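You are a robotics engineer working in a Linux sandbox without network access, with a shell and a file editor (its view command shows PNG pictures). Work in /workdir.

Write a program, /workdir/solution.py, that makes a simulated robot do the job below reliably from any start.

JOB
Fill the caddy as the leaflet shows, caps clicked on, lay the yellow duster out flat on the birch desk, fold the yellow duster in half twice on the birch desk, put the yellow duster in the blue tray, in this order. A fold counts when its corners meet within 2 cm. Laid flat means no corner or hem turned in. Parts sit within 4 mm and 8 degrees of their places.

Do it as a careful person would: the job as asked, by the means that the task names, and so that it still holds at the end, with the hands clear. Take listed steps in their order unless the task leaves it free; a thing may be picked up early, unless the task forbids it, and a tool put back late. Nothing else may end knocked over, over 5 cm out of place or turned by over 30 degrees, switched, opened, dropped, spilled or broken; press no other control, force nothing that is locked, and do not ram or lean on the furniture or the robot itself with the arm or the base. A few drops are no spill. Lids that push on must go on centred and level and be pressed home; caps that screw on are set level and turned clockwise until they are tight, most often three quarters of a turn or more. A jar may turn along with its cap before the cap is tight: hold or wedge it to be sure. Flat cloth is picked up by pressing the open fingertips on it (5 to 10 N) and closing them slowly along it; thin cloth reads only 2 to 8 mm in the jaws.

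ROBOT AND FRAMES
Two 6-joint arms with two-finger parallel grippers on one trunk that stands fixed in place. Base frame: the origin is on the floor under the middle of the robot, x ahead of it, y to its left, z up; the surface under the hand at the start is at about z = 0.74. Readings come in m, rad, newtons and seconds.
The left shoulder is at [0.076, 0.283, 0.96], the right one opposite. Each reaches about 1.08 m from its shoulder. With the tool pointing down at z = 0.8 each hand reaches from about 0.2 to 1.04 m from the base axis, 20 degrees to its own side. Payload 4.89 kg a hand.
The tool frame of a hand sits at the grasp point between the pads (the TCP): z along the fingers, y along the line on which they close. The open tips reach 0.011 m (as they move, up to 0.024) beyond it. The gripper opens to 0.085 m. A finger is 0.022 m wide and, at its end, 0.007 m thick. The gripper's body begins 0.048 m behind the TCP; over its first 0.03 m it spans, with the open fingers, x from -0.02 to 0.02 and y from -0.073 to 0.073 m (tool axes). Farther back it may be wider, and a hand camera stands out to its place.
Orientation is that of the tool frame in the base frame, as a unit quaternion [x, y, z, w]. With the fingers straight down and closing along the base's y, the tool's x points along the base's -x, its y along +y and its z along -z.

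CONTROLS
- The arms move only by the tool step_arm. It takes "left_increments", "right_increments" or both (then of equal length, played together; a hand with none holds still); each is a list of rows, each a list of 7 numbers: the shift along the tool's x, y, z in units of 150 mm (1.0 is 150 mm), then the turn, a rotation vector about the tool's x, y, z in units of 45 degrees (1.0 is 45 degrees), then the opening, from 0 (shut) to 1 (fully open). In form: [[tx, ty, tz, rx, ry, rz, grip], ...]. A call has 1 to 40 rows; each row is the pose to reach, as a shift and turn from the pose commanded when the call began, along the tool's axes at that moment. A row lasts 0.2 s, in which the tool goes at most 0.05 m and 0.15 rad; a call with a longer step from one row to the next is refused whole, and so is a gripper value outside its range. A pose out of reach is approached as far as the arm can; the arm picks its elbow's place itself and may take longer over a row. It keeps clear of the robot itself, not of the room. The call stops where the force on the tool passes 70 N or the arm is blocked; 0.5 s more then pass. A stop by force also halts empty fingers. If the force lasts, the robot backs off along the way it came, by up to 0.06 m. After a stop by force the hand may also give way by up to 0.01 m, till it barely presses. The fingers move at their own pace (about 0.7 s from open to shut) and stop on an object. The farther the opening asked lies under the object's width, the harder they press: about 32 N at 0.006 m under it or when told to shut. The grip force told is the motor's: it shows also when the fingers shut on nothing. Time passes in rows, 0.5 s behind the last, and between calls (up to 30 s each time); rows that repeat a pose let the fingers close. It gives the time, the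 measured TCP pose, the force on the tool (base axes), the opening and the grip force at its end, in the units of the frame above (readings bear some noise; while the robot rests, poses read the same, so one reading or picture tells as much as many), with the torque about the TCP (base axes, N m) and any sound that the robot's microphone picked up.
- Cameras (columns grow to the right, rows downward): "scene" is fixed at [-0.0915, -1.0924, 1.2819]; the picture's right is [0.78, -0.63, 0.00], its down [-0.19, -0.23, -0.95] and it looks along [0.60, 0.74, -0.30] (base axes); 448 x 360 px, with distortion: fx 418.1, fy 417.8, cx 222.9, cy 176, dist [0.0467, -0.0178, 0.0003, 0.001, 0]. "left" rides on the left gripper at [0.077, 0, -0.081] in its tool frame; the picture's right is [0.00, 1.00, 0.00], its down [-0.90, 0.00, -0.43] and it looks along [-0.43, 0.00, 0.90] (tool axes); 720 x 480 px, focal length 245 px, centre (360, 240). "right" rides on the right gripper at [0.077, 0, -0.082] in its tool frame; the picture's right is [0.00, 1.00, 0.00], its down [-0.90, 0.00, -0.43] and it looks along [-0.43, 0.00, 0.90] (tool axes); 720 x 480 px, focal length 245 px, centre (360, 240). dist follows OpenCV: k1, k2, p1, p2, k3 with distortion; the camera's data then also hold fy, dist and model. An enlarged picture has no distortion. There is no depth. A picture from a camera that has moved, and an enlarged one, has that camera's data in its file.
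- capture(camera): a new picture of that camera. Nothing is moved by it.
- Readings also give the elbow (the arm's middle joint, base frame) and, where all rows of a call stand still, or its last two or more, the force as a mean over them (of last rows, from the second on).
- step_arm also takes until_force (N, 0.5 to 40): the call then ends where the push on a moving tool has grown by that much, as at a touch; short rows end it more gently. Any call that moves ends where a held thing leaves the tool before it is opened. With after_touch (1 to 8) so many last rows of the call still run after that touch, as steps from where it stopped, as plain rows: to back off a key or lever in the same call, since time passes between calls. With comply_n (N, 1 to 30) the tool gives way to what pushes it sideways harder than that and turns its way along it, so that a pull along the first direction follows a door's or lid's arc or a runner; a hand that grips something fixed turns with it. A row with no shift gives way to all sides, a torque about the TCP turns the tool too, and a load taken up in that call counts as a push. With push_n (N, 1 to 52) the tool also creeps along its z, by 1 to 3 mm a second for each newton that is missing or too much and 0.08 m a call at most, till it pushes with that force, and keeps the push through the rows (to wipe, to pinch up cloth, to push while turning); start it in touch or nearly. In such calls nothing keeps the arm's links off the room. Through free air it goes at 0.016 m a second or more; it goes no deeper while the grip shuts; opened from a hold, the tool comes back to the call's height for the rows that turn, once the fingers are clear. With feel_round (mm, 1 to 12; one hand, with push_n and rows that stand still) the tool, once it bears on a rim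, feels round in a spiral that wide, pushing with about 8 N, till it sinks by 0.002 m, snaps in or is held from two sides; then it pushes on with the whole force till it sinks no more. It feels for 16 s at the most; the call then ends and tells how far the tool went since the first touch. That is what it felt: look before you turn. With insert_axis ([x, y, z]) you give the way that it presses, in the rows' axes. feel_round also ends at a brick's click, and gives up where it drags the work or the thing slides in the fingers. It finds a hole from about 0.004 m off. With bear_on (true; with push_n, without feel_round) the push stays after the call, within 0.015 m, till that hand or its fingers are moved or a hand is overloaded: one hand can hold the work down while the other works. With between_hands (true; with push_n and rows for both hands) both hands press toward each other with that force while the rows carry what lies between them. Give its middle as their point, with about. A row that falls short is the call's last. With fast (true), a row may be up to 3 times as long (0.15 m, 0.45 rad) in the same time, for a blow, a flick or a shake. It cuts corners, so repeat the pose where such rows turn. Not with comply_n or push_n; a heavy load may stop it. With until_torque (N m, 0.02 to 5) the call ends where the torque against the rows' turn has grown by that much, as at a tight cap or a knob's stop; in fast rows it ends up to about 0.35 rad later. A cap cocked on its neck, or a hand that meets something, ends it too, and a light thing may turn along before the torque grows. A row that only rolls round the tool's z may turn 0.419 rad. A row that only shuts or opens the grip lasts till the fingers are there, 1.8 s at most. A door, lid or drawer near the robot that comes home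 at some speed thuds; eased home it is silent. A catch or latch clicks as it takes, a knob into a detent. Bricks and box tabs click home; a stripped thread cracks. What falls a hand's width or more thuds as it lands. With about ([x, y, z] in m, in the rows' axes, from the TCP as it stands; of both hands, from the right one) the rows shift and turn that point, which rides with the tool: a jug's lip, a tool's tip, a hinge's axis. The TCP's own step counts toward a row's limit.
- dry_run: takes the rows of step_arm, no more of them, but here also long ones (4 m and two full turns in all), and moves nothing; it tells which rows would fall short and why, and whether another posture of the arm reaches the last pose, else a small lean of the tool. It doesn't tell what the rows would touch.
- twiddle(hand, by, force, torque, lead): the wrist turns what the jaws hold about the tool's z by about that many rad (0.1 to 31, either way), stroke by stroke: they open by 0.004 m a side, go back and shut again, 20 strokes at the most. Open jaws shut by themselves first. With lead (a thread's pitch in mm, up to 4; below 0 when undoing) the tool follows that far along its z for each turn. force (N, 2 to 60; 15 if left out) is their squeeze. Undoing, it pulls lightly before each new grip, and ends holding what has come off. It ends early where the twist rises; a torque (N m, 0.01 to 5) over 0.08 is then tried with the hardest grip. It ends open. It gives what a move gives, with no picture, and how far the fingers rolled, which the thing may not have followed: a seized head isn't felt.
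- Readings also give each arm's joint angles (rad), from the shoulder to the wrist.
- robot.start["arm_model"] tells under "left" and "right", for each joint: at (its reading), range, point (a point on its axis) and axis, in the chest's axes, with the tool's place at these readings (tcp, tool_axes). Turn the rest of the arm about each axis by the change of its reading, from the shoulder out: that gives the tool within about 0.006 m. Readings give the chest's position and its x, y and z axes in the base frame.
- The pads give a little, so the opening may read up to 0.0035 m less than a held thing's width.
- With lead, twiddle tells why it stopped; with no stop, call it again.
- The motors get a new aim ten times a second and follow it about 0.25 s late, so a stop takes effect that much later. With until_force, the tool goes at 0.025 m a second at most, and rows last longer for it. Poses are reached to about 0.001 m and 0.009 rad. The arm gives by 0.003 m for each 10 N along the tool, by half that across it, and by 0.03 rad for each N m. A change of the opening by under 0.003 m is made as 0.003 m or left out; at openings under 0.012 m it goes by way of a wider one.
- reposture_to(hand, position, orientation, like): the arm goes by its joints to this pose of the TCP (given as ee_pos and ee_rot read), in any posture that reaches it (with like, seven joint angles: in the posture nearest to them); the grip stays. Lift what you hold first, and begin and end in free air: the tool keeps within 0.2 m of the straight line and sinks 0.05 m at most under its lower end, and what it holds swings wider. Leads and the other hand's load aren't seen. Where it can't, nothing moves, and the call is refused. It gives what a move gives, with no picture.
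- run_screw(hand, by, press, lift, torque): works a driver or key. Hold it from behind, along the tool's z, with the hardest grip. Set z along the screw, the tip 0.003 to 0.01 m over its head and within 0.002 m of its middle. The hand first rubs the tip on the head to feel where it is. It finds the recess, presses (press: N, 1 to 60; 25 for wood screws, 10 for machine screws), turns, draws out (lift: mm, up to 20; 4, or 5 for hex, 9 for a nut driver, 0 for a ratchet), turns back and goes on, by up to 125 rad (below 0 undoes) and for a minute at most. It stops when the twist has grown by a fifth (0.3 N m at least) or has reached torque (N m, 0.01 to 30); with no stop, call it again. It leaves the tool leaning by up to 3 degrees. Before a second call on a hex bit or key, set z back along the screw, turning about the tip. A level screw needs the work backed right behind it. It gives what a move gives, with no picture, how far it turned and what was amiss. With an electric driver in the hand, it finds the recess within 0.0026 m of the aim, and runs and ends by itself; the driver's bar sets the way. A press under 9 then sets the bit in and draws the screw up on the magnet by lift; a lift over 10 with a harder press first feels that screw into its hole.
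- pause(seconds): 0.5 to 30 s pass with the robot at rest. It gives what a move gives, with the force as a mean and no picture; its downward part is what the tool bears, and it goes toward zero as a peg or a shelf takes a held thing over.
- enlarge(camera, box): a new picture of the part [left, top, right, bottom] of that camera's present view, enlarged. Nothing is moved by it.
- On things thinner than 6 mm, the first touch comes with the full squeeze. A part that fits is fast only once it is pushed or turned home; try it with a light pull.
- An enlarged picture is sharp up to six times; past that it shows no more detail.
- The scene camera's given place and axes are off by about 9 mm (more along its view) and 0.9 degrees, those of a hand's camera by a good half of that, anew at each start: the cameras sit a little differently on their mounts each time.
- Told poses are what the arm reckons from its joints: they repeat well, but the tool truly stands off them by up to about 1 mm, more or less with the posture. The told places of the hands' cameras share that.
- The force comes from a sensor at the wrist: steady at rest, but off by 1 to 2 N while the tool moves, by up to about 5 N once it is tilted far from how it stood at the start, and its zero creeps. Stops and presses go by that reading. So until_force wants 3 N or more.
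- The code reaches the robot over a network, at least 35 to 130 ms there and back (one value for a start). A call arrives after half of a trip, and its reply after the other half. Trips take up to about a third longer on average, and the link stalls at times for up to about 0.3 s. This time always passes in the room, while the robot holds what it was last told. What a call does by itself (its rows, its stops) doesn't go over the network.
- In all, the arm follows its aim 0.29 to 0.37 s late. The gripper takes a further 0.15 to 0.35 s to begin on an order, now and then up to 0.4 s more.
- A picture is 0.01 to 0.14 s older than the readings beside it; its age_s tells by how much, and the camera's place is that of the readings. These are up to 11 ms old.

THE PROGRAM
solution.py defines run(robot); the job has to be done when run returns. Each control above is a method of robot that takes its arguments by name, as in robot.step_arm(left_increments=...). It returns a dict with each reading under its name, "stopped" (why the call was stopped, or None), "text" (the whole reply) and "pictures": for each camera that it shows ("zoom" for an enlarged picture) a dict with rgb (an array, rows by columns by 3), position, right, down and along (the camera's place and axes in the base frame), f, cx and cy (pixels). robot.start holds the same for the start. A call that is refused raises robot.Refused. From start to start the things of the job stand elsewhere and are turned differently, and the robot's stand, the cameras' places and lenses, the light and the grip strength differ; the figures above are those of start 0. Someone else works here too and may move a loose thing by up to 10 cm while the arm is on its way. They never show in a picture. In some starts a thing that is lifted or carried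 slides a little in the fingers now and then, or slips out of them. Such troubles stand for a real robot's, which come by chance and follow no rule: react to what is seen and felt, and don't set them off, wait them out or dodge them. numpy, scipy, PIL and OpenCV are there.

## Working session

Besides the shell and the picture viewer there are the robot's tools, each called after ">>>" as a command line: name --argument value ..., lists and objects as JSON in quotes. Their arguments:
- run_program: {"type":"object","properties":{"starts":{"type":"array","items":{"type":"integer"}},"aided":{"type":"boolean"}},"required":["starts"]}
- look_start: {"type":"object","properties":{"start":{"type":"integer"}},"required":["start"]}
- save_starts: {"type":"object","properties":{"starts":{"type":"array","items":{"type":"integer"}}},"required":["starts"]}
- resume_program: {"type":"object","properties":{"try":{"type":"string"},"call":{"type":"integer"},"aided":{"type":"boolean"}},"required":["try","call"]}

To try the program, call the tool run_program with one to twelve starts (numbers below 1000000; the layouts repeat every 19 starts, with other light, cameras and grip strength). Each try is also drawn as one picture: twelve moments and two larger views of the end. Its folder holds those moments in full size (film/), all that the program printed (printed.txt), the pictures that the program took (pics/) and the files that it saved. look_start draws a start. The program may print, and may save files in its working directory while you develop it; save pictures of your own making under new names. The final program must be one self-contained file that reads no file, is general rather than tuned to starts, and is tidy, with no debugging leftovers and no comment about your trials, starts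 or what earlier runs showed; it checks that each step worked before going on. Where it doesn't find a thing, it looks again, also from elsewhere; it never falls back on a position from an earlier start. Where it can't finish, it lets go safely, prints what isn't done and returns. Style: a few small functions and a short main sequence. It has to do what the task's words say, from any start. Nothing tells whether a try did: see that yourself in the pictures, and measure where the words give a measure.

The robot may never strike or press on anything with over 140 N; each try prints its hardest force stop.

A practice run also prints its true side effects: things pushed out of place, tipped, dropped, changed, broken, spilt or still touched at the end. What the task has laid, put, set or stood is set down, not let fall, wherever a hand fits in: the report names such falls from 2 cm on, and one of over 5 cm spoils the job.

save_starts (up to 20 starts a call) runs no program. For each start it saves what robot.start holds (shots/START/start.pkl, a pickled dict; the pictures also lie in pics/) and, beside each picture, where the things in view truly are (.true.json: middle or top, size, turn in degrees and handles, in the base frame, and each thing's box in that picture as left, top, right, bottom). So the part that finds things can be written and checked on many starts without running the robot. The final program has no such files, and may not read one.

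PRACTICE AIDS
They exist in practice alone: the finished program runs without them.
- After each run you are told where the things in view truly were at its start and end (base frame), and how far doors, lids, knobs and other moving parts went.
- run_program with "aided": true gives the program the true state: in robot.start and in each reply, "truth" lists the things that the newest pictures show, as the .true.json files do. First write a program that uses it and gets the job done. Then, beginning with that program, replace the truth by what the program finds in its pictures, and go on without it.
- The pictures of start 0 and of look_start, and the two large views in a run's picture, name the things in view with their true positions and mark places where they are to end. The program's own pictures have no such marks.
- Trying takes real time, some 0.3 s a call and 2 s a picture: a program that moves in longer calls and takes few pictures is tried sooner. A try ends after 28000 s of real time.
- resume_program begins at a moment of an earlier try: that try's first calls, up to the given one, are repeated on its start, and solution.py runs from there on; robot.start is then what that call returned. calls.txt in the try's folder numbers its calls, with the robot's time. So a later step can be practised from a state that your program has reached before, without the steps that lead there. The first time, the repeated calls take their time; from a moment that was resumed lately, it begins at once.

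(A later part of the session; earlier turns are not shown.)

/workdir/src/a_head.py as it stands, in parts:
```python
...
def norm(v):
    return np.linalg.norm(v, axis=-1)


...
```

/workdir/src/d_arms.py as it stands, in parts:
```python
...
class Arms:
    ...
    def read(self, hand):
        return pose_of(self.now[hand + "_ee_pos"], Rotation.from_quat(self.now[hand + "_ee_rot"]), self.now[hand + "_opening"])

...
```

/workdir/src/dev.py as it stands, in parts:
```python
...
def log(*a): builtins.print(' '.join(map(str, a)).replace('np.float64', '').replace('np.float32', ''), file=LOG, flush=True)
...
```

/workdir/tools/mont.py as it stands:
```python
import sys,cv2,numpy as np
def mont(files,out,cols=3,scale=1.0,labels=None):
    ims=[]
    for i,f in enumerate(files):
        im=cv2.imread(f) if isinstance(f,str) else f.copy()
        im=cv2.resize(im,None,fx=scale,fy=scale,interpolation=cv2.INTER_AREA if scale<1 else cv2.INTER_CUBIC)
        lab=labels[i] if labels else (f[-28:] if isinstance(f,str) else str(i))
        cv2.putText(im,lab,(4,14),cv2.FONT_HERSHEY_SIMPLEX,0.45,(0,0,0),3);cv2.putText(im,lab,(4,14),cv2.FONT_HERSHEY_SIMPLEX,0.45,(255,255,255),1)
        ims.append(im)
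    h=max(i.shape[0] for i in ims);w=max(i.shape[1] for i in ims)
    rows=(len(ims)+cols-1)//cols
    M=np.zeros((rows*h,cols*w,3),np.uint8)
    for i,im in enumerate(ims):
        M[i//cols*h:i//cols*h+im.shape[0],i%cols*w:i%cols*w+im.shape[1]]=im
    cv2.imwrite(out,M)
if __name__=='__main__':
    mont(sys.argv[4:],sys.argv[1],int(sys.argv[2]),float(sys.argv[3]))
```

```bash
cd /workdir; for p in 8:23:25 9:28:30 11:25:27 12:28:30 14:25:27 7:26:28; do IFS=: read s a b <<< $p; echo "== $s"; awk -v a=$a -v b=$b '/^LOOK/{n=$2} n>=a&&n<=b' runs/036_start$s/log.txt | grep -E "^(LOOK|sheet|EDGE|RUMP)|STOP" | sed -E 's/call [0-9]+ t [0-9.]+ //; s/(sheet .*) \[\[.*/\1/' | cut -c1-170; done; cat tools/looks2.py
```

```text
== 8
LOOK 23 (0.98, 0.751, [[0.437, -0.103, 0.741], [0.437, 0.252, 0.744], [0.788, 0.253, 0.75], [0.79, -0.086, 0.741]])
sheet [0.3523, 0.3515, 0.3501, 0.3545] [0.001, 0.009, 0.002, 0.003] 1.01
LOOK 24 (0.98, 0.751, [[0.437, -0.103, 0.741], [0.437, 0.252, 0.744], [0.788, 0.253, 0.75], [0.79, -0.086, 0.741]])
sheet [0.3522, 0.3517, 0.3499, 0.3543] [0.001, 0.009, 0.002, 0.003] 1.009
EDGE [0.068, 0.063] 0.015 0.025
LOOK 25 (0.94, 0.752, [[0.39, -0.117, 0.713], [0.379, 0.236, 0.731], [0.729, 0.231, 0.749], [0.724, -0.106, 0.741]])
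sheet [0.3197, 0.348, 0.3446, 0.3551] [0.001, 0.009, 0.001, 0.007] 0.952
RUMPLED
== 9
LOOK 28 (0.97, 0.751, [[0.774, -0.039, 0.741], [0.756, 0.308, 0.745], [0.417, 0.297, 0.743], [0.426, -0.05, 0.741]])
sheet [0.3524, 0.3489, 0.3505, 0.3538] [0.007, 0.007, 0.005, 0.009] 1.003
LOOK 29 (0.97, 0.751, [[0.774, -0.039, 0.741], [0.756, 0.308, 0.745], [0.417, 0.297, 0.743], [0.426, -0.05, 0.741]])
sheet [0.3522, 0.3493, 0.3509, 0.3533] [0.006, 0.007, 0.005, 0.009] 1.003
EDGE [0.053, 0.04] -0.002 0.025
  #301 t=663.1 re=1757 l n=9 aim=[0.475, 0.234, 0.751, 0.0, 0.0, 0.025, 0.085] d=[0.2, 0.1, 1.4] F=[0.6, -0.6, 1.0] op=0.0853 gf=0.7  STOP stopped in row 9 (right hand): 
  #301 t=663.1 re=1757 r n=9 aim=[0.481, 0.014, 0.751, 0.0, 0.0, 0.025, 0.085] d=[1.0, -0.0, 1.4] F=[-0.1, 0.0, 1.1] op=0.0853 gf=0.4  STOP stopped in row 9 (right hand):
LOOK 30 (0.94, 0.752, [[0.724, -0.044, 0.741], [0.719, 0.298, 0.745], [0.383, 0.298, 0.72], [0.382, -0.048, 0.723]])
sheet [0.3346, 0.3453, 0.3242, 0.3539] [0.007, 0.006, 0.004, 0.004] 0.939
RUMPLED
== 11
LOOK 25 (0.97, 0.755, [[0.438, 0.312, 0.745], [0.784, 0.312, 0.741], [0.782, -0.031, 0.744], [0.445, -0.032, 0.749]])
sheet [0.3465, 0.348, 0.3544, 0.3548] [0.009, 0.008, 0.009, 0.005] 0.999
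LOOK 26 (0.97, 0.755, [[0.438, 0.312, 0.745], [0.784, 0.312, 0.741], [0.782, -0.031, 0.744], [0.445, -0.032, 0.749]])
sheet [0.3467, 0.3483, 0.3549, 0.3549] [0.009, 0.008, 0.009, 0.005] 1.001
EDGE [0.065, 0.068] 0.017 0.007
LOOK 27 (0.96, 0.752, [[0.389, 0.294, 0.715], [0.721, 0.295, 0.741], [0.725, -0.047, 0.746], [0.377, -0.047, 0.742]])
sheet [0.3543, 0.3476, 0.3219, 0.3551] [0.009, 0.006, 0.006, 0.003] 0.965
RUMPLED
== 12
LOOK 28 (0.99, 0.751, [[0.434, -0.087, 0.743], [0.436, 0.26, 0.742], [0.782, 0.26, 0.748], [0.786, -0.084, 0.742]])
sheet [0.3553, 0.346, 0.3529, 0.3541] [0.006, 0.001, 0.003, 0.008] 1.008
LOOK 29 (0.99, 0.751, [[0.434, -0.087, 0.743], [0.436, 0.26, 0.742], [0.782, 0.26, 0.748], [0.786, -0.084, 0.742]])
sheet [0.3551, 0.3462, 0.353, 0.3541] [0.006, 0.001, 0.004, 0.008] 1.009
EDGE [0.061, 0.067] 0.021 -0.002
LOOK 30 (0.93, 0.751, [[0.387, -0.108, 0.716], [0.382, 0.238, 0.717], [0.718, 0.241, 0.748], [0.724, -0.101, 0.742]])
sheet [0.3221, 0.3426, 0.3307, 0.3534] [0.0, 0.001, 0.003, 0.008] 0.926
RUMPLED
== 14
LOOK 25 (0.99, 0.748, [[0.434, -0.085, 0.741], [0.787, -0.081, 0.742], [0.783, 0.27, 0.741], [0.435, 0.267, 0.748]])
sheet [0.3521, 0.3512, 0.3514, 0.3561] [0.006, 0.003, 0.002, 0.004] 1.014
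LOOK 26 (0.99, 0.748, [[0.434, -0.085, 0.741], [0.787, -0.081, 0.742], [0.783, 0.27, 0.741], [0.435, 0.267, 0.748]])
sheet [0.3523, 0.351, 0.3509, 0.3561] [0.006, 0.003, 0.0, 0.004] 1.014
EDGE [0.062, 0.059] 0.015 0.009
LOOK 27 (0.96, 0.747, [[0.382, -0.1, 0.723], [0.728, -0.096, 0.742], [0.726, 0.253, 0.741], [0.377, 0.251, 0.729]])
sheet [0.3402, 0.3476, 0.3333, 0.3566] [0.009, 0.002, 0.001, 0.002] 0.969
EDGE [0.003, 0.003] -0.0 0.009
== 7
LOOK 26 (0.98, 0.752, [[0.485, 0.236, 0.741], [0.496, -0.113, 0.742], [0.84, -0.107, 0.752], [0.833, 0.243, 0.752]])
sheet [0.3496, 0.3516, 0.3537, 0.3545] [0.005, 0.001, 0.0, 0.006] 1.012
LOOK 27 (0.98, 0.752, [[0.485, 0.236, 0.741], [0.496, -0.113, 0.742], [0.84, -0.107, 0.752], [0.833, 0.243, 0.752]])
sheet [0.3495, 0.3515, 0.3534, 0.3546] [0.005, 0.001, 0.0, 0.006] 1.011
EDGE [0.07, 0.065] 0.002 0.015
  #267 t=589.1 re=1583 l n=9 aim=[0.547, 0.173, 0.751, 0.0, 0.0, 0.015, 0.085] d=[0.0, 0.1, 1.4] F=[-0.3, 0.7, 1.3] op=0.0853 gf=0.4  STOP stopped in row 9 (left hand): t
  #267 t=589.1 re=1583 r n=9 aim=[0.55, -0.047, 0.751, 0.0, 0.0, 0.015, 0.085] d=[-0.1, 0.1, 1.8] F=[0.3, 0.1, 1.2] op=0.0853 gf=0.4  STOP stopped in row 9 (left hand): t
LOOK 28 (0.96, 0.752, [[0.434, 0.23, 0.717], [0.428, -0.115, 0.734], [0.776, -0.113, 0.751], [0.771, 0.236, 0.752]])
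sheet [0.3435, 0.3488, 0.3274, 0.3528] [0.003, 0.001, 0.001, 0.004] 0.96
EDGE [0.005, 0.002] -0.001 0.008
import sys,cv2,numpy as np,re
sys.path.insert(0,'/workdir/tools')
from mont import mont
run=sys.argv[1]; n=int(sys.argv[2]); ims=[];labs=[]
for s in sys.argv[3:]:
    acts={}; k=-1; s,*rg=s.split(':')
    for l in open(f'/workdir/runs/{run}_start{s}/log.txt'):
        if l.startswith('LOOK'): k=int(l.split()[1]); acts[k]=''
        elif l.startswith('HANG') and k>=0: acts[k]+=' H' if 'True' in l else ' F' if 'fold' in l else ''
        elif l.startswith('  pair'): acts[k]+=' '+l.split()[2]+' '+l.split()[1]
        elif l.startswith('PINCH') and k>=0 and l.split()[1]!='0': acts[k]+='r'
    ks=[k for k in acts if not rg or int(rg[0])<=k<=int(rg[1])]
    for k in ks:
        im=cv2.imread(f'/workdir/runs/{run}_start{s}/look{k}.jpg')
        if im is not None: ims.append(im[20:470,130:590]); labs.append(f'{s}/{k}'+acts[k])
mont(ims,'/workdir/view/m.png',n,min(0.6,3.6/n),labs)
```

```bash
cd /workdir; python3 tools/looks2.py 036 6 8:23:26 9:28:31 11:25:28 12:28:31 14:25:28 7:26:29
```

```text
(no output)
```

View /workdir/view/m.png

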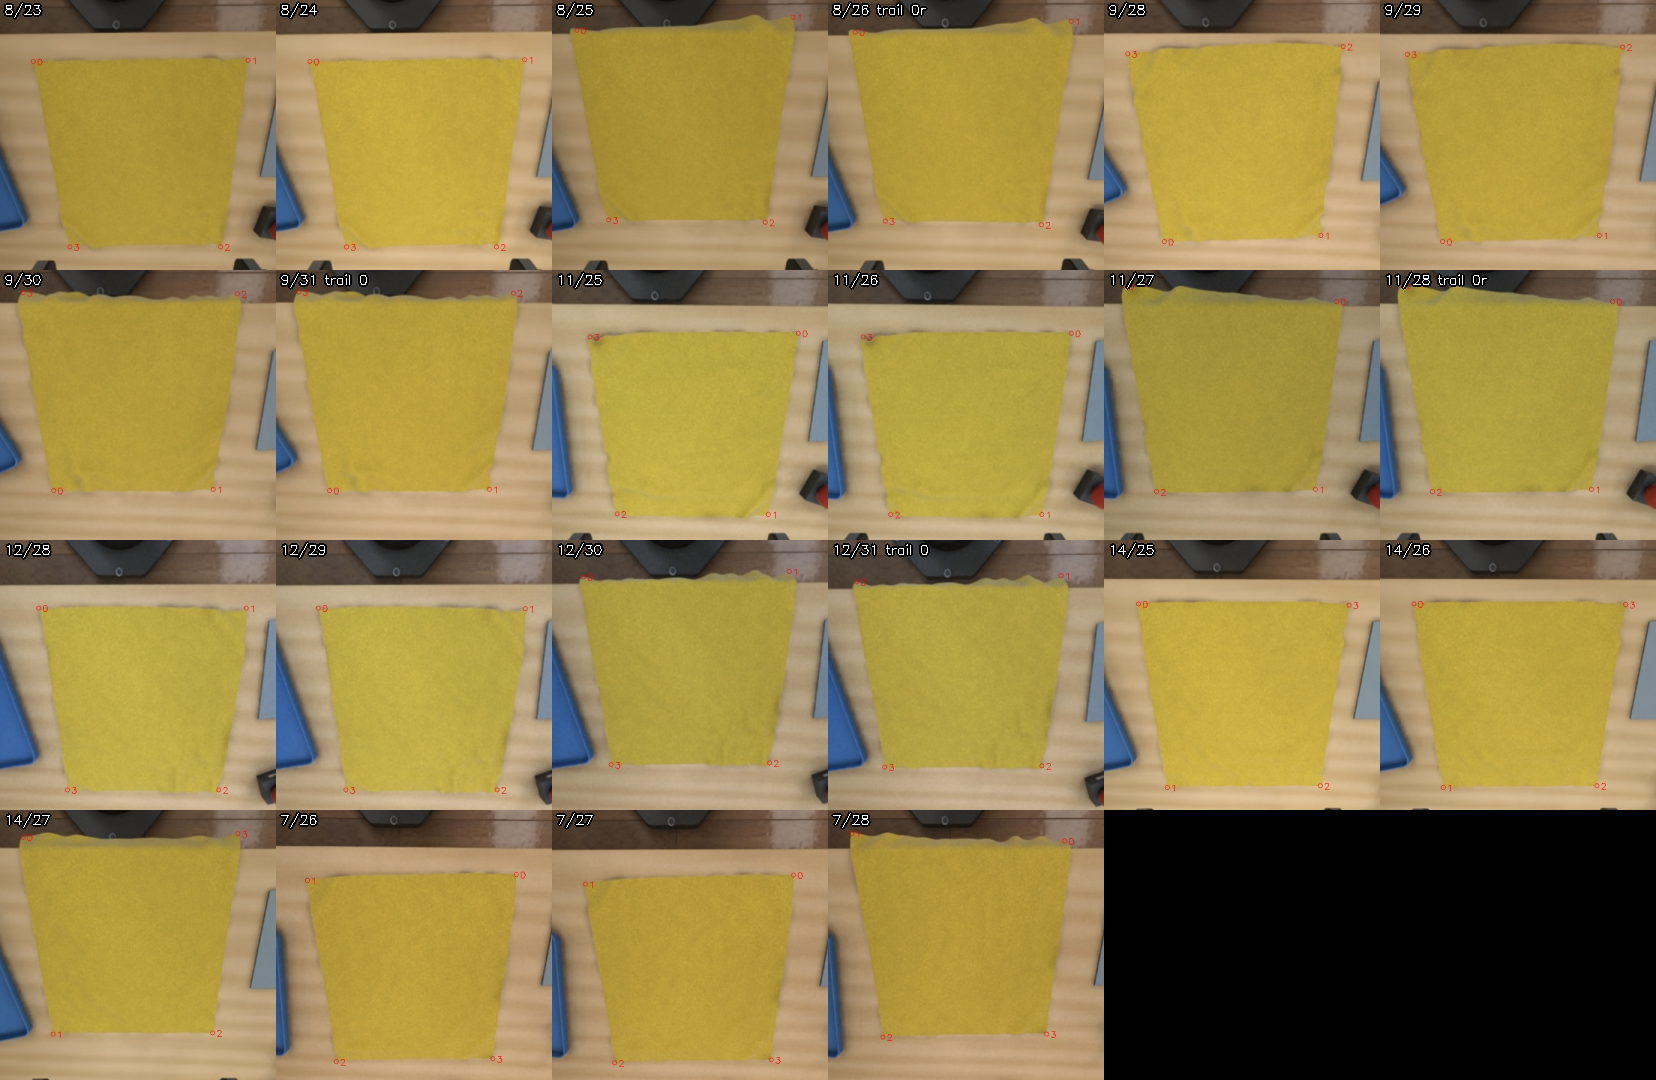

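```bash
cd /workdir; for p in 7:33:45 14:32:35 8:82:84 11:103:113; do IFS=: read s a b <<< $p; echo "== $s"; awk -v a=$a -v b=$b '/^LOOK/{n=$2} n>=a-5&&n<=b' runs/036_start$s/log.txt | grep -E "^(GAPS|sheet|EDGE|RUMP|STATE (grip|laid))" | sed -E 's/(sheet .*) \[\[.*/\1/; s/\] [0-9]+ \[\(/] [(/; s/0\.([0-9]{3})([],])/\1\2/g; s/, /,/g' | cut -c1-150 | grep -v "^GAPS 0.35 0.35"; done
```

```text
== 7
sheet [0.3435,0.3488,0.3274,0.3528] [003,001,001,004] 0.96
EDGE [005,002] -0.001 0.008
STATE gripped [[424,228,14],[428,-115,14],[776,-113,11],[771,236,12]] [(0.0017,29.1),(0.0017,28.4)]
STATE laid [[758,216,38],[758,-98,38],[774,-112,11],[790,234,13]] [(0.0017,29.0),(0.0017,28.8)]
GAPS 0.175 0.35 [340,4,347,16,341,346] 0.5 0.765 [[776,228,0.76],[771,-112,749],[775,-113,0.75],[0.79,234,753]]
sheet [0.1727,354,0.1745,358] [003,0.0,004,004] 1.008
GAPS 0.35 0.175 [336,5,343,15,336,344] 0.5 0.765 [[828,013,0.76],[494,-029,748],[495,-034,0.75],[837,002,753]]
sheet [0.3537,174,0.3498,0.1744] [001,007,001,004] 0.998
EDGE [075,051] -0.007 0.089
GAPS 0.35 0.175 [341,5,351,14,343,349] 0.5 0.763 [[767,-012,0.76],[427,-022,731],[425,-027,729],[776,-021,753]]
sheet [0.3517,0.1756,0.3517,0.1727] [002,004,002,005] 0.998
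EDGE [009,005] -0.0 0.01
GAPS 0.35 0.175 [332,6,341,13,334,339] 0.49 0.763 [[0.76,-014,0.76],[0.43,-021,718],[429,-027,716],[768,-022,753]]
sheet [0.3412,0.1751,0.3288,0.1738] [011,005,002,005] 0.951
EDGE [002,-001] 0.002 -0.001
STATE gripped [[752,-9,11],[421,-17,13],[426,-8,6],[757,-19,13]] [(0.0032,28.4),(0.0035,5.0)]
STATE laid [[764,-16,9],[756,-12,30],[757,-5,25],[764,-22,10]] [(0.0032,28.8),(0.0041,5.4)]
GAPS 0.175 0.175 [12,12,3,6,4,15] 0.26 0.765 [[763,-017,747],[774,-011,749],[765,-0.02,749],[764,-023,749]]
sheet [0.1804,0.1775,0.1727,0.1828] [004,009,002,004] 1.032
GAPS 0.175 0.175 [12,12,3,6,4,15] 0.26 0.764 [[502,-015,747],[509,-025,749],[499,-017,749],[496,-016,749]]
sheet [0.1763,0.1743,0.1826,0.1821] [0.01,001,003,003] 1.038
EDGE [074,076] 0.005 0.055
GAPS 0.175 0.175 [15,12,17,14,3,24] 0.25 0.764 [[423,-019,734],[429,-031,741],[422,-022,736],[427,-019,0.72]]
sheet [0.1697,0.1743,0.1819,0.1823] [007,001,003,005] 1.02
EDGE [-005,005] 0.001 -0.0
STATE gripped [[421,-20,14],[430,-30,20],[420,-22,18],[420,-13,10]] [(0.0853,0.1),(0.0052,28.2)]
GAPS tray [14,16,5,7,4,21] 0.26 0.768 [[743,-411,0.75],[753,-401,753],[739,-409,752],[736,-414,751]]
sheet [0.1848,0.1743,0.1705,0.1802] [003,009,002,004] 1.022
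== 14
sheet [0.3402,0.3476,0.3333,0.3566] [009,002,001,002] 0.969
EDGE [003,003] -0.0 0.009
STATE gripped [[375,-95,14],[728,-96,2],[726,253,1],[375,246,11]] [(002,29.0),(002,28.7)]
STATE laid [[708,-77,35],[747,-94,3],[726,253,4],[710,231,35]] [(0.0017,28.8),(0.0017,28.8)]
GAPS 0.175 0.35 [38,347,9,332,339,341] 0.5 0.77 [[722,-084,0.77],[747,-093,742],[726,254,742],[719,247,743]]
sheet [0.1739,0.3533,0.1756,0.3585] [004,006,001,004] 1.014
GAPS 0.35 0.175 [28,336,11,323,331,327] 0.49 0.768 [[0.46,-011,763],[457,-031,743],[0.79,014,741],[781,0.02,743]]
sheet [0.3429,0.1732,0.3553,172] [005,002,003,006] 0.983
EDGE [071,051] -0.012 0.119
GAPS 0.35 0.175 [32,346,10,338,347,338] 0.5 0.762 [[387,-004,759],[388,-023,733],[734,001,741],[725,006,743]]
sheet [357,0.1736,345,0.1749] [014,001,002,0.01] 0.994
EDGE [012,002] -0.011 0.062
GAPS 0.35 0.175 [44,340,10,349,358,332] 0.48 0.759 [[369,021,744],[387,-013,721],[727,-003,741],[718,002,743]]
sheet [0.3501,0.1738,0.3248,0.1763] [019,002,002,002] 0.958
RUMPLED
== 8
sheet [0.3481,0.3452,0.3394,0.3465] [011,003,014,007] 0.964
EDGE [001,005] 0.001 -0.004
STATE gripped [[718,-114,6],[717,218,10],[379,230,14],[376,-102,10]] [(0.0019,30.2),(0.0019,25.5)]
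STATE laid [[729,-115,6],[724,219,10],[709,216,38],[703,-92,30]] [(0.0016,29.3),(0.0019,25.1)]
GAPS 0.175 0.35 [333,17,333,20,344,322] 0.5 0.762 [[728,-115,746],[723,218,0.75],[718,229,762],[711,-104,749]]
sheet [0.1727,0.3517,0.1757,0.3565] [006,001,009,002] 1.002
GAPS 0.35 0.175 [334,16,333,19,344,324] 0.49 0.763 [[436,-023,747],[0.77,0.0,0.75],[779,005,763],[446,-006,749]]
sheet [0.3538,0.1743,0.3525,0.1729] [001,013,001,002] 0.996
EDGE [073,052] 0.002 0.05
GAPS 0.35 0.175 [326,15,339,25,334,331] 0.48 0.763 [[382,-029,714],[706,-017,0.75],[713,-013,763],[375,-013,733]]
sheet [0.3567,175,0.3214,0.1753] [021,013,0.0,001] 0.954
RUMPLED
== 11
sheet [0.3301,0.3435,0.3487,0.3406] [005,004,009,021] 0.942
EDGE [-003,001] -0.001 0.024
STATE gripped [[376,-48,16],[715,-40,9],[715,297,1],[394,273,4]] [(0.0015,39.3),(0.0015,39.8)]
STATE laid [[695,-27,41],[724,-41,10],[722,298,1],[694,281,19]] [(0.0015,39.5),(0.0015,40.2)]
GAPS 0.175 0.35 [20,340,35,331,346,326] 0.51 0.764 [[704,-047,756],[722,-041,749],[724,299,741],[697,284,758]]
sheet [0.1809,0.3508,174,0.3625] [003,0.01,005,005] 1.028
GAPS 0.35 0.175 [20,338,35,329,346,322] 0.51 0.764 [[443,046,753],[453,028,749],[789,065,741],[0.77,089,758]]
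sheet [0.3487,0.1743,0.3603,0.1846] [009,007,002,004] 1.034
EDGE [069,059] -0.002 0.076
GAPS 0.35 0.175 [19,347,35,333,350,331] 0.5 0.763 [[376,047,732],[379,0.03,741],[726,046,741],[708,071,758]]
sheet [0.3506,0.1729,0.3444,188] [008,007,002,0.01] 1.018
EDGE [004,003] -0.001 0.016
STATE gripped [[370,49,6],[380,33,13],[723,46,1],[705,70,18]] [(0.0025,39.4),(0.0025,37.6)]
STATE laid [[714,64,24],[707,49,34],[740,43,1],[722,70,16]] [(0.0025,39.9),(0.0025,36.6)]
GAPS 0.175 0.175 [16,25,32,12,28,28] 0.27 0.767 [[718,059,749],[715,043,746],[0.74,043,741],[724,069,753]]
sheet [0.1802,0.1755,0.1744,0.1921] [003,005,001,002] 1.063
GAPS 0.175 0.175 [15,26,32,12,28,28] 0.26 0.767 [[465,063,749],[0.45,067,746],[449,041,741],[475,056,753]]
sheet [0.1772,0.1749,0.1911,0.1845] [004,0.0,001,004] 1.078
EDGE [076,079] 0.013 -0.023
GAPS 0.175 0.175 [21,37,36,10,33,31] 0.26 0.765 [[393,052,746],[375,058,737],[396,035,717],[401,047,751]]
sheet [0.1738,178,0.19,0.1753] [018,002,002,007] 1.037
EDGE [003,003] 0.005 -0.015
STATE gripped [[396,50,14],[373,52,14],[391,47,13],[404,47,24]] [(0.0853,0.1),(0.0043,39.6)]
GAPS tray [26,30,35,12,38,28] 0.28 0.771 [[669,-298,752],[661,-323,0.75],[0.69,-0.33,745],[676,-302,761]]
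sheet [0.1816,0.1803,0.1767,0.1874] [004,005,003,005] 1.071
```

```bash
cd /workdir; python3 tools/looks2.py 036 8 10:27:35 13:34:41 17:24:31 15:32:39
```

```text
(no output)
```

View /workdir/view/m.png

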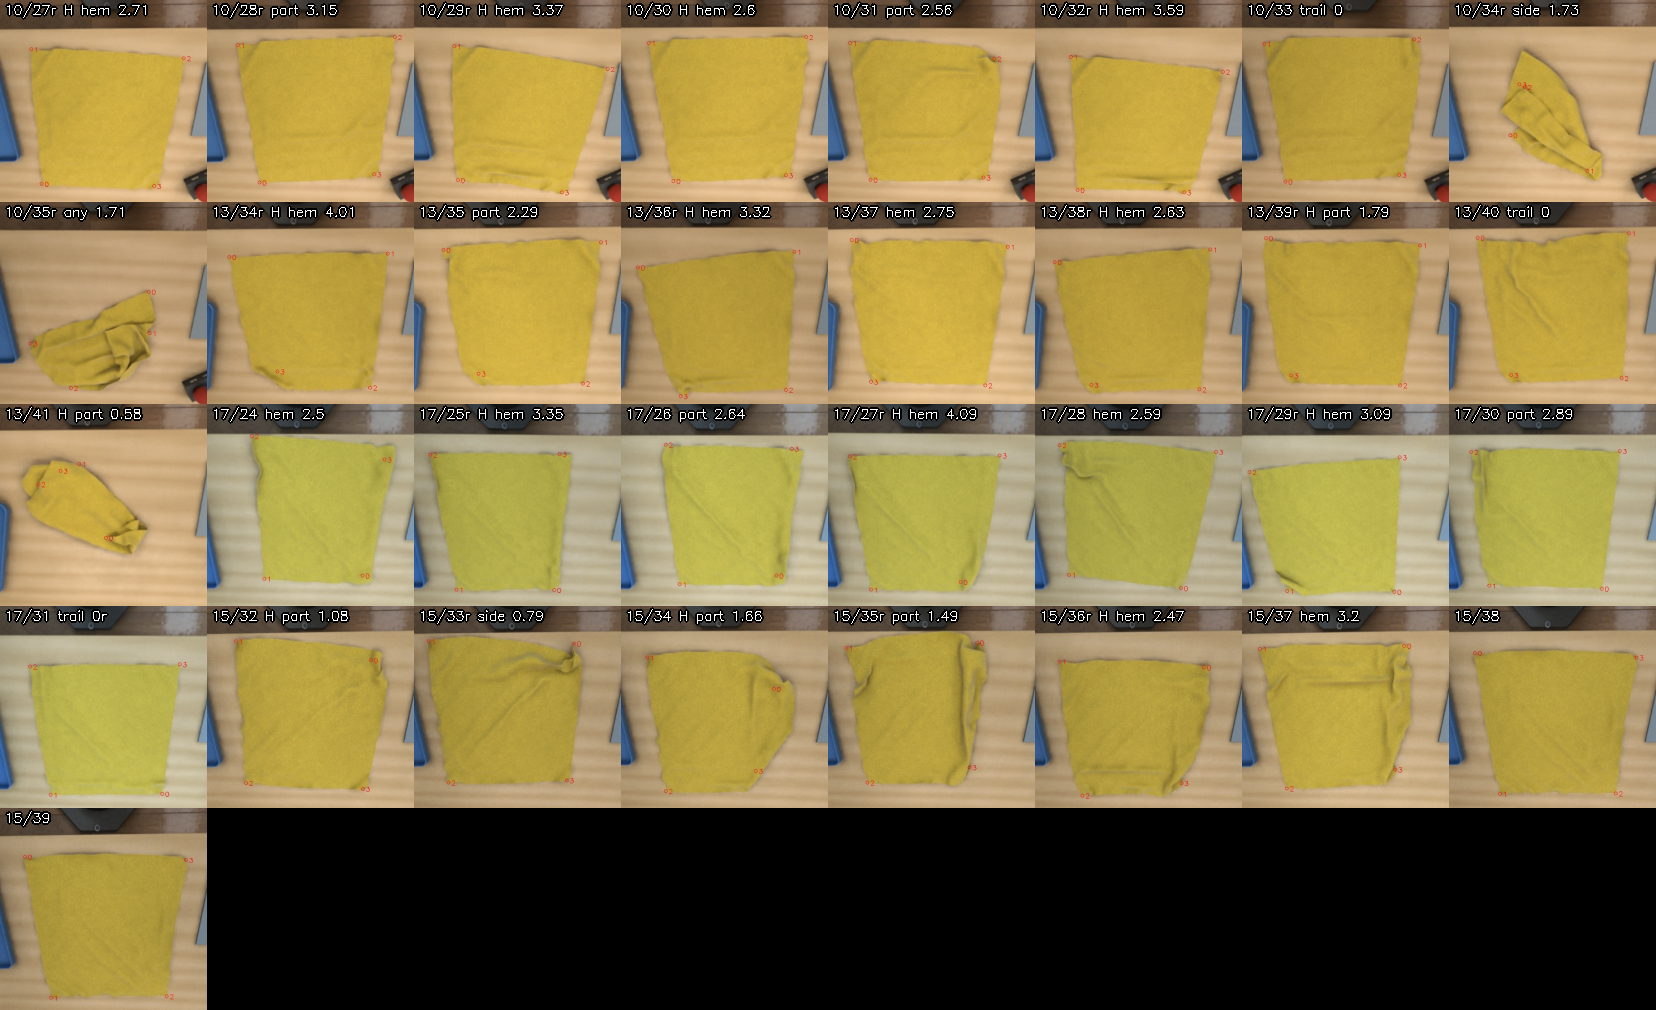

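```bash
cd /workdir; python3 - <<'E'
import cv2,glob
import numpy as np
rows=[]
for s,k in ((7,28),(14,27)):
    R=f'runs/036_start{s}/'
    fs=[R+f'c{k+1}_under.jpg',R+f'c{k+2}_gripped.jpg',R+f'c{k+3}_laid.jpg',R+f'c{k+4}_laid.jpg',R+f'look{k+5}.jpg']
    ims=[cv2.imread(f) for f in fs]
    ims=[ims[0][100:460,180:660],ims[2][60:420,200:680],ims[3],ims[4][150:480,130:590]]
    rows.append(np.hstack([cv2.resize(i,(500,400)) for i in ims]))
cv2.imwrite('view/m.png',np.vstack(rows))
E
```

```text
(no output)
```

View /workdir/view/m.png

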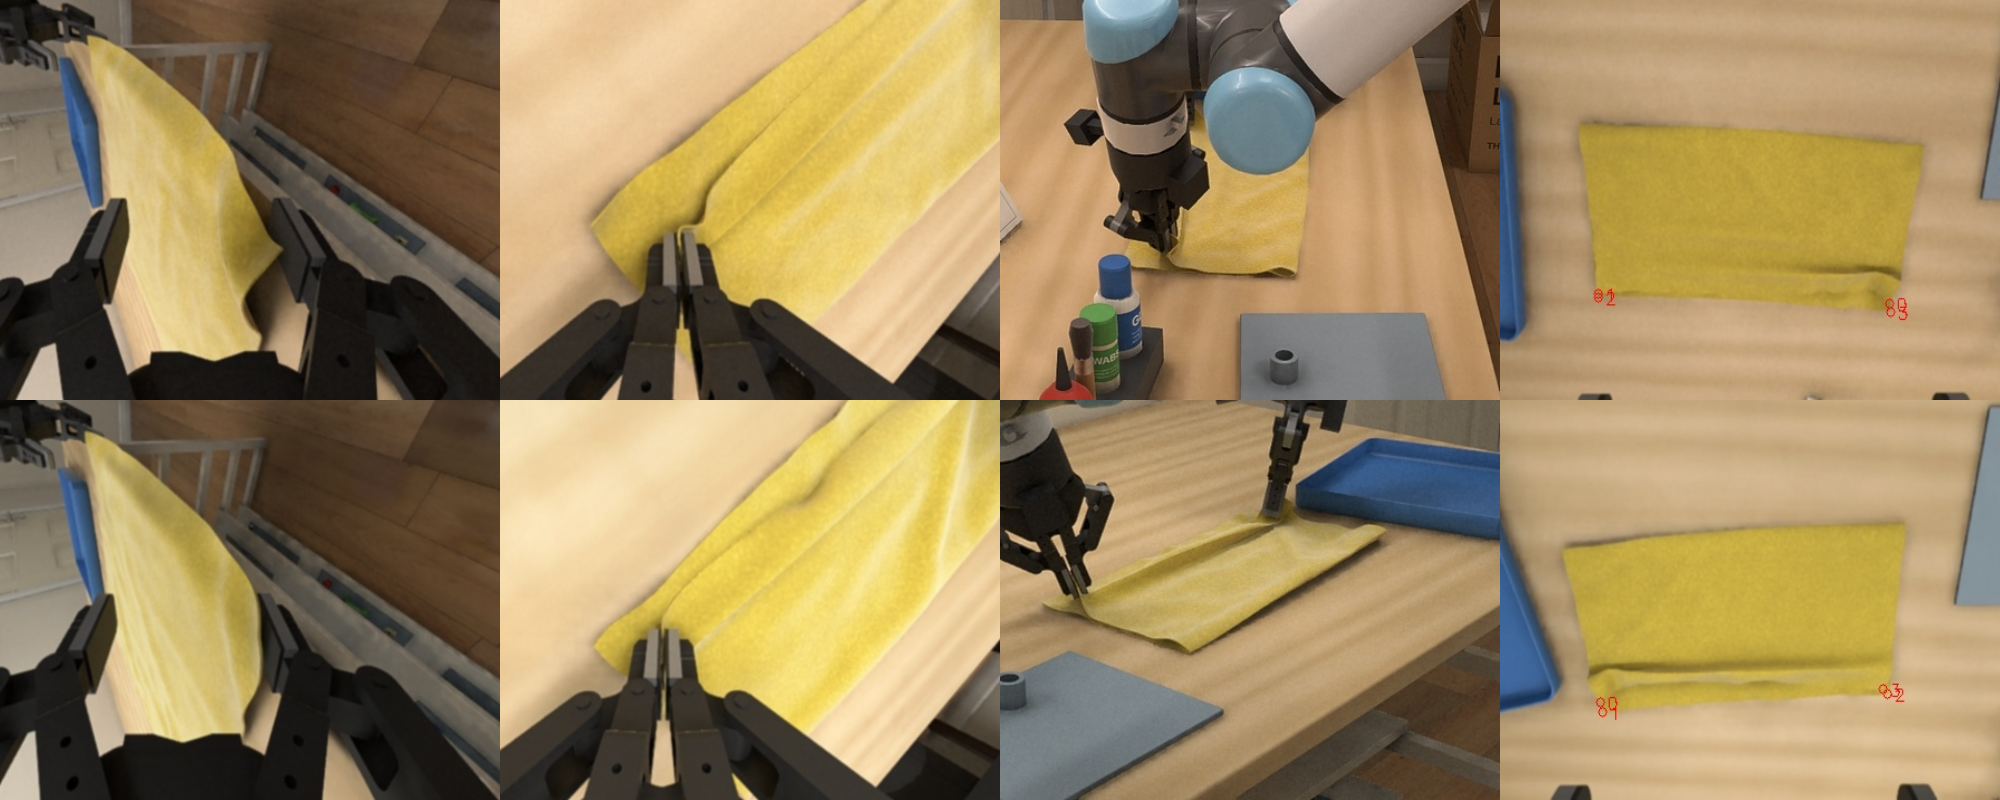

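```bash
cd /workdir; cat > tools/nearflat.py <<'E'
import sys,re,ast,numpy as np
run=sys.argv[1]
for s in sys.argv[2:]:
    L=open(f'/workdir/runs/{run}_start{s}/log.txt').read().split('\n'); n=0; cur=None
    for l in L:
        if l.startswith('LOOK'):
            m=re.search(r't \S+ (\(.*\))',l); cur=(l.split()[1],ast.literal_eval(m[1])) if m else None; sh=None; pin=[]; hang=''
        if l.startswith('sheet') and cur: sh=[np.array(ast.literal_eval(x))*1e3 for x in re.findall(r'\[[^\[\]]*\]',l)[:2]]; ar=l.split('] ')[2].split()[0]
        if l.startswith('PINCH'): pin.append(''.join(f"{h}{float(o)*1e4:.0f}" for h,o in re.findall(r"'(\w)', ([0-9.]+)",l)))
        if l.startswith('HANG'): hang=l.split()[1][0]+l.split()[3]+' '+'/'.join(f'{float(o)*1e4:.0f}' for o in re.findall(r'\(([0-9.]+),',l))
        if (l.startswith('  pair') or l.startswith('GAPS')) and cur:
            k,(op,top,C)=cur; C=np.array(C)*1e3
            if op>0.9 and n<7:
                n+=1; print(s,k,op,'true',np.linalg.norm(C-np.roll(C,1,0),axis=1).round().astype(int),'z',(C[:,2]-740).round().astype(int),'| seen',sh[0].round().astype(int),sh[1].round().astype(int),ar,'|',l.split()[2][:4] if 'pair' in l else 'OK',*pin,hang)
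            cur=None
            if l.startswith('GAPS'): break
E
python3 tools/nearflat.py 036 7 9 10 12 13 14 15 17
```

```text
7 23 0.94 true [283 342 335 305] z [1 1 1 1] | seen [353 340 346 347] [13  4 37 12] 0.964 | part l20r0 r32 F0.212 20/32
7 24 0.91 true [290 349 320 302] z [1 1 1 1] | seen [336 328 345 356] [ 8  8 41  6] 0.936 | hem l0r23 l23 T0.255 23/23
7 25 0.97 true [334 344 343 347] z [ 1  2  1 14] | seen [349 350 350 351] [ 7  4  5 14] 0.997 | hem l23r20 F0.263 23/20Traceback (most recent call last):
  File "/workdir/tools/nearflat.py", line 14, in <module>
    n+=1; print(s,k,op,'true',np.linalg.norm(C-np.roll(C,1,0),axis=1).round().astype(int),'z',(C[:,2]-740).round().astype(int),'| seen',sh[0].round().astype(int),sh[1].round().astype(int),ar,'|',l.split()[2][:4] if 'pair' in l else 'OK',*pin,hang)
                                                                                                                                        ~~^^^
TypeError: 'NoneType' object is not subscriptable
```

```bash
cd /workdir; sed -i 's/if op>0.9 and n<7:/if op>0.9 and n<7 and sh:/' tools/nearflat.py; python3 tools/nearflat.py 036 9 10 12 13 14 15 17 | sed -E 's/\[ +/[/g; s/  +/ /g'
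```

```text
9 24 0.96 true [294 350 346 337] z [1 4 1 1] | seen [344 348 359 350] [30 7 6 8] 0.989 | part l0r21 l23 T0.202 23/21
10 26 0.96 true [338 338 342 327] z [13 1 1 1] | seen [350 353 347 349] [8 4 13 12] 0.993 | hem l20r11 r20 F0.244 20/20
10 27 0.98 true [341 343 344 336] z [8 1 1 1] | seen [353 351 349 352] [7 4 12 7] 1.003 | hem l0r25 l20 T0.253 20/25
10 28 0.98 true [341 342 343 334] z [10 4 4 1] | seen [352 354 346 353] [6 4 12 6] 1.003 | part l25r0 r25 F0.265 25/25
10 29 0.95 true [320 338 349 342] z [5 4 10 1] | seen [341 343 344 359] [8 7 5 6] 0.976 | hem l0r28 l25 T0.257 25/28
10 30 0.96 true [334 342 342 337] z [7 5 2 1] | seen [354 352 342 353] [6 9 9 9] 0.997 | hem l20r25 T0.253 17/25
10 31 0.94 true [337 340 323 305] z [7 4 1 1] | seen [356 357 327 345] [10 9 11 22] 0.967 | part l20r17 F0.275 20/17
10 32 0.95 true [328 349 344 334] z [9 5 14 1] | seen [351 355 329 353] [5 1 9 7] 0.979 | hem l0r25 l25 T0.257 25/25
12 25 0.96 true [351 353 344 331] z [4 1 9 1] | seen [351 331 348 357] [2 3 2 10] 0.98 | hem l20r24 F0.249 20/24
12 26 0.95 true [354 350 341 334] z [2 1 5 2] | seen [351 335 348 355] [5 1 4 7] 0.983 | hem l28r0 r16 r96 T0.251 28/92
12 27 0.97 true [337 347 343 343] z [1 1 8 2] | seen [349 345 353 350] [13 1 2 10] 0.99 | hem l20r28 F0.26 20/28
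13 33 0.94 true [330 348 342 341] z [1 1 5 1] | seen [335 352 351 346] [8 10 6 5] 0.971 | hem l12r19 l24 F0.242 24/19
13 34 0.92 true [292 350 338 276] z [2 1 6 1] | seen [335 339 352 357] [8 47 14 4] 0.954 | hem l24r0 r36 T0.259 24/36
13 35 0.95 true [302 342 341 303] z [1 1 11 3] | seen [344 355 354 344] [8 32 5 8] 0.984 | part l19r72 F0.235 19/24
13 36 0.96 true [349 350 351 319] z [4 1 7 2] | seen [336 343 358 356] [5 16 3 8] 0.984 | hem l29r0 r24 T0.256 24/24
13 37 0.96 true [344 338 343 337] z [1 1 6 2] | seen [339 352 354 348] [11 13 4 8] 0.984 | hem l19r19 F0.25 17/19
13 38 0.97 true [318 345 352 322] z [1 1 6 1] | seen [342 354 355 353] [8 20 1 6] 1.001 | hem l24r0 r24 T0.255 24/24
13 39 0.96 true [328 333 345 320] z [2 1 7 1] | seen [342 356 351 348] [10 22 2 6] 0.99 | part l24r12 r17 T0.267 24/17
14 23 0.92 true [354 345 333 326] z [1 6 2 5] | seen [340 325 338 357] [6 8 6 6] 0.942 | hem l25r0 r25 T0.257 25/25
14 24 0.95 true [342 331 350 346] z [1 8 2 6] | seen [332 349 351 350] [11 1 2 5] 0.973 | hem l20r25 F0.266 20/25
15 32 0.93 true [308 284 335 334] z [1 21 1 25] | seen [349 354 341 331] [10 4 11 20] 0.957 | part l19r19 T0.224 19/19
17 27 0.93 true [331 274 345 335] z [2 3 13 1] | seen [348 323 355 351] [5 3 24 8] 0.957 | hem l27r16 r20 T0.25 27/20
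17 28 0.94 true [355 337 316 349] z [1 4 4 1] | seen [330 349 356 343] [8 2 11 6] 0.964 | hem l20r24 F0.258 16/27
17 29 0.94 true [356 330 322 346] z [1 1 6 1] | seen [340 342 348 356] [10 21 1 4] 0.971 | hem l27r0 r32 T0.255 27/32
17 30 0.96 true [355 343 339 332] z [1 1 3 1] | seen [342 354 354 337] [8 12 2 4] 0.977 | part l20r24 F0.27 20/24
17 31 0.95 true [345 346 342 344] z [1 3 5 1] | seen [344 350 345 348] [7 5 6 3] 0.978 | trai 
17 40 0.91 true [272 305 329 323] z [1 1 1 29] | seen [356 348 337 330] [16 4 28 28] 0.942 | part l20r0 r32 F0.226 20/32
17 41 0.91 true [316 341 297 288] z [13 1 1 31] | seen [331 344 345 342] [10 20 12 6] 0.939 | hem l20r24 T0.251 20/24
```

```bash
cd /workdir; cat > tools/pinst.py <<'E'
import sys,re,ast,glob,collections,numpy as np
D=collections.defaultdict(list)
for f in glob.glob(f'/workdir/runs/{sys.argv[1]}_start*/log.txt'):
    op=0; last={}
    for l in open(f):
        if l.startswith('LOOK'):
            m=re.search(r't \S+ \((\S+),',l); op=float(m[1]) if m else 0
        m=re.match(r'  #\d+ t=\S+ re=\S+ (\w) n=(\d+) aim=(\[.*?\]) d=(\[.*?\]) F=(\[.*?\])',l)
        if m: last.setdefault(m[1],[]).append((int(m[2]),ast.literal_eval(m[3]),ast.literal_eval(m[4]),ast.literal_eval(m[5])))
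        if l.startswith('PINCH') and op>0.9:
            hs=re.findall(r"'(\w)', ([0-9.]+)",l); a=l.split()[1]
            for h,o in hs:
                p=last[h][-2]; D[(a,len(hs),h,'far' if p[1][0]>0.62 else 'near')].append((float(o),p[1][5],p[2][2],p[3][2]))
for k,v in sorted(D.items()):
    v=np.array(v); miss=v[:,0]<0.0017
    if len(v)>4: print(k,len(v),'miss',miss.mean().round(2),'zero',(v[:,0]<0.0005).mean().round(2),'yaw',np.percentile(v[:,1],[20,50,80]).round(1),'dz miss/ok',v[miss,2].mean().round(1) if miss.any() else '-',v[~miss,2].mean().round(1),'Fz',v[miss,3].mean().round(1) if miss.any() else '-',v[~miss,3].mean().round(1))
E
python3 tools/pinst.py 036; awk '/^LOOK/{n=$2} n==27' runs/036_start10/log.txt | grep -E "^  #|PINCH" | sed -n 1,22p | cut -c1-165
```

```text
('0', 1, 'l', 'far') 24 miss 0.29 zero 0.12 yaw [-0.8 -0.7  0.8] dz miss/ok -1.6 -1.3 Fz 7.2 7.6
('0', 1, 'l', 'near') 16 miss 0.38 zero 0.06 yaw [-0.8 -0.7  0.8] dz miss/ok -1.4 -1.5 Fz 6.7 9.8
('0', 2, 'l', 'far') 93 miss 0.17 zero 0.11 yaw [-1.2 -0.8 -0.7] dz miss/ok -1.7 -1.4 Fz 7.8 7.9
('0', 2, 'l', 'near') 98 miss 0.21 zero 0.15 yaw [0.7 0.8 0.9] dz miss/ok -1.7 -1.6 Fz 7.8 8.5
('0', 2, 'r', 'far') 84 miss 0.18 zero 0.12 yaw [0.7 0.8 1.3] dz miss/ok -1.5 -1.4 Fz 7.9 7.8
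('0', 2, 'r', 'near') 107 miss 0.31 zero 0.21 yaw [-0.8 -0.6  1.9] dz miss/ok -1.7 -1.6 Fz 7.9 8.1
('1', 1, 'l', 'far') 23 miss 0.0 zero 0.0 yaw [-0.9 -0.8 -0.7] dz miss/ok - -1.4 Fz - 8.1
('1', 1, 'l', 'near') 27 miss 0.0 zero 0.0 yaw [0.6 0.7 0.8] dz miss/ok - -1.6 Fz - 8.4
('1', 1, 'r', 'far') 15 miss 0.0 zero 0.0 yaw [0.7 0.8 0.8] dz miss/ok - -1.1 Fz - 7.9
('1', 1, 'r', 'near') 33 miss 0.03 zero 0.0 yaw [-0.8 -0.7  2.2] dz miss/ok -1.4 -1.4 Fz 8.3 8.2
  #275 t=625.1 re=1777 l n=7 aim=[0.532, 0.133, 0.89, 0.0, 0.0, 0.759, 0.04] d=[-0.5, 0.7, 0.3] F=[0.3, -0.1, 0.4] op=0.0403 gf=0.1  
  #275 t=625.1 re=1777 r n=7 aim=[0.515, -0.154, 0.89, 0.0, 0.0, -0.814, 0.04] d=[0.3, 0.1, -0.2] F=[-0.1, -0.2, 0.6] op=0.0409 gf=0.0  
  #276 t=626.7 re=1779 l n=4 aim=[0.532, 0.133, 0.795, 0.0, 0.0, 0.759, 0.04] d=[-0.6, 0.2, 0.6] F=[0.1, -0.2, 0.8] op=0.0403 gf=0.2  
  #276 t=626.7 re=1779 r n=4 aim=[0.515, -0.154, 0.795, 0.0, 0.0, -0.814, 0.04] d=[0.5, -0.4, 0.6] F=[0.8, -0.1, 0.2] op=0.0409 gf=0.1  
  #277 t=629.1 re=1784 l n=7 aim=[0.532, 0.133, 0.761, 0.0, 0.0, 0.759, 0.04] d=[-0.1, 0.1, 3.1] F=[0.0, -0.4, 1.3] op=0.0403 gf=0.0  STOP stopped in row 7 (right ha
  #277 t=629.1 re=1784 r n=7 aim=[0.515, -0.154, 0.761, 0.0, 0.0, -0.814, 0.04] d=[0.2, 0.2, 3.1] F=[0.2, 0.0, 1.6] op=0.0409 gf=0.1  STOP stopped in row 7 (right ha
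  #278 t=632.4 re=1797 l n=12 aim=[0.545, 0.118, 0.767, 0.001, 0.003, 0.758, 0.0] d=[-0.3, -0.1, -1.8] F=[-1.7, 1.6, 7.2] op=0.0 gf=32.7  
  #278 t=632.4 re=1797 r n=12 aim=[0.53, -0.14, 0.767, 0.003, 0.003, -0.816, 0.0] d=[-0.7, -0.1, -1.5] F=[-1.0, -2.3, 7.9] op=0.0025 gf=39.3  
  #279 t=633.4 re=1803 l n=1 aim=[0.545, 0.118, 0.771, 0.003, -0.001, 0.758, 0.0] d=[0.0, 0.2, -3.1] F=[-0.1, -0.2, 0.0] op=0.0 gf=31.8  
  #279 t=633.4 re=1803 r n=1 aim=[0.529, -0.14, 0.772, -0.006, 0.001, -0.816, 0.0] d=[0.2, -0.2, -3.2] F=[0.2, -0.1, 0.3] op=0.0025 gf=40.3  
PINCH 0 [('l', 0.0, 31.8), ('r', 0.0025, 40.3)]
  #280 t=634.6 re=1808 l n=2 aim=[0.535, 0.13, 0.795, 0.0, 0.0, 0.759, 0.05] d=[-0.1, 0.6, 0.9] F=[0.0, -0.5, 0.1] op=0.0496 gf=0.1  
  #281 t=637.1 re=1816 l n=8 aim=[0.535, 0.13, 0.76, 0.0, 0.0, 0.759, 0.05] d=[0.5, -0.2, 3.2] F=[-0.5, -0.5, 1.7] op=0.0496 gf=0.2  STOP stopped in row 8 (left hand
  #282 t=640.7 re=1834 l n=14 aim=[0.552, 0.112, 0.767, 0.001, -0.002, 0.76, 0.0] d=[-0.2, 0.1, -1.3] F=[-1.9, 1.3, 8.0] op=0.002 gf=40.4  
  #283 t=641.7 re=1839 l n=1 aim=[0.552, 0.112, 0.773, 0.004, -0.003, 0.76, 0.0] d=[-0.4, -0.0, -4.5] F=[-0.3, -0.2, 0.4] op=0.002 gf=39.8  
PINCH 1 [('l', 0.002, 39.8)]
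  #284 t=645.7 re=1863 l n=16 aim=[0.85, 0.107, 1.13, 0.0, -0.75, 0.847, 0.0] d=[0.8, 1.8, -0.2] F=[-0.5, 2.1, 0.7] op=0.002 gf=39.8  
  #284 t=645.7 re=1863 r n=16 aim=[0.85, -0.147, 1.13, 0.0, -0.75, -0.729, 0.0] d=[0.3, -0.4, 0.3] F=[0.8, -1.8, -0.6] op=0.0025 gf=39.3  
  #285 t=648.9 re=1882 l n=12 aim=[0.515, 0.118, 0.79, 0.0, -0.0, 0.847, 0.0] d=[-0.0, -0.0, -0.5] F=[-0.4, -0.2, 0.5] op=0.002 gf=40.2  
  #285 t=648.9 re=1882 r n=12 aim=[0.515, -0.136, 0.79, 0.0, -0.0, -0.729, 0.0] d=[-0.6, 0.1, 0.7] F=[-0.1, 0.2, 0.0] op=0.0025 gf=39.9  
  #286 t=651.1 re=1895 l n=7 aim=[0.53, 0.118, 0.768, 0.0, -0.0, 0.847, 0.0] d=[-0.1, 0.1, 0.2] F=[-0.6, -0.5, 0.7] op=0.002 gf=39.8  
  #286 t=651.1 re=1895 r n=7 aim=[0.53, -0.136, 0.768, 0.0, -0.0, -0.729, 0.0] d=[0.2, 0.4, 0.3] F=[0.1, 0.3, 0.8] op=0.0025 gf=39.9  
```

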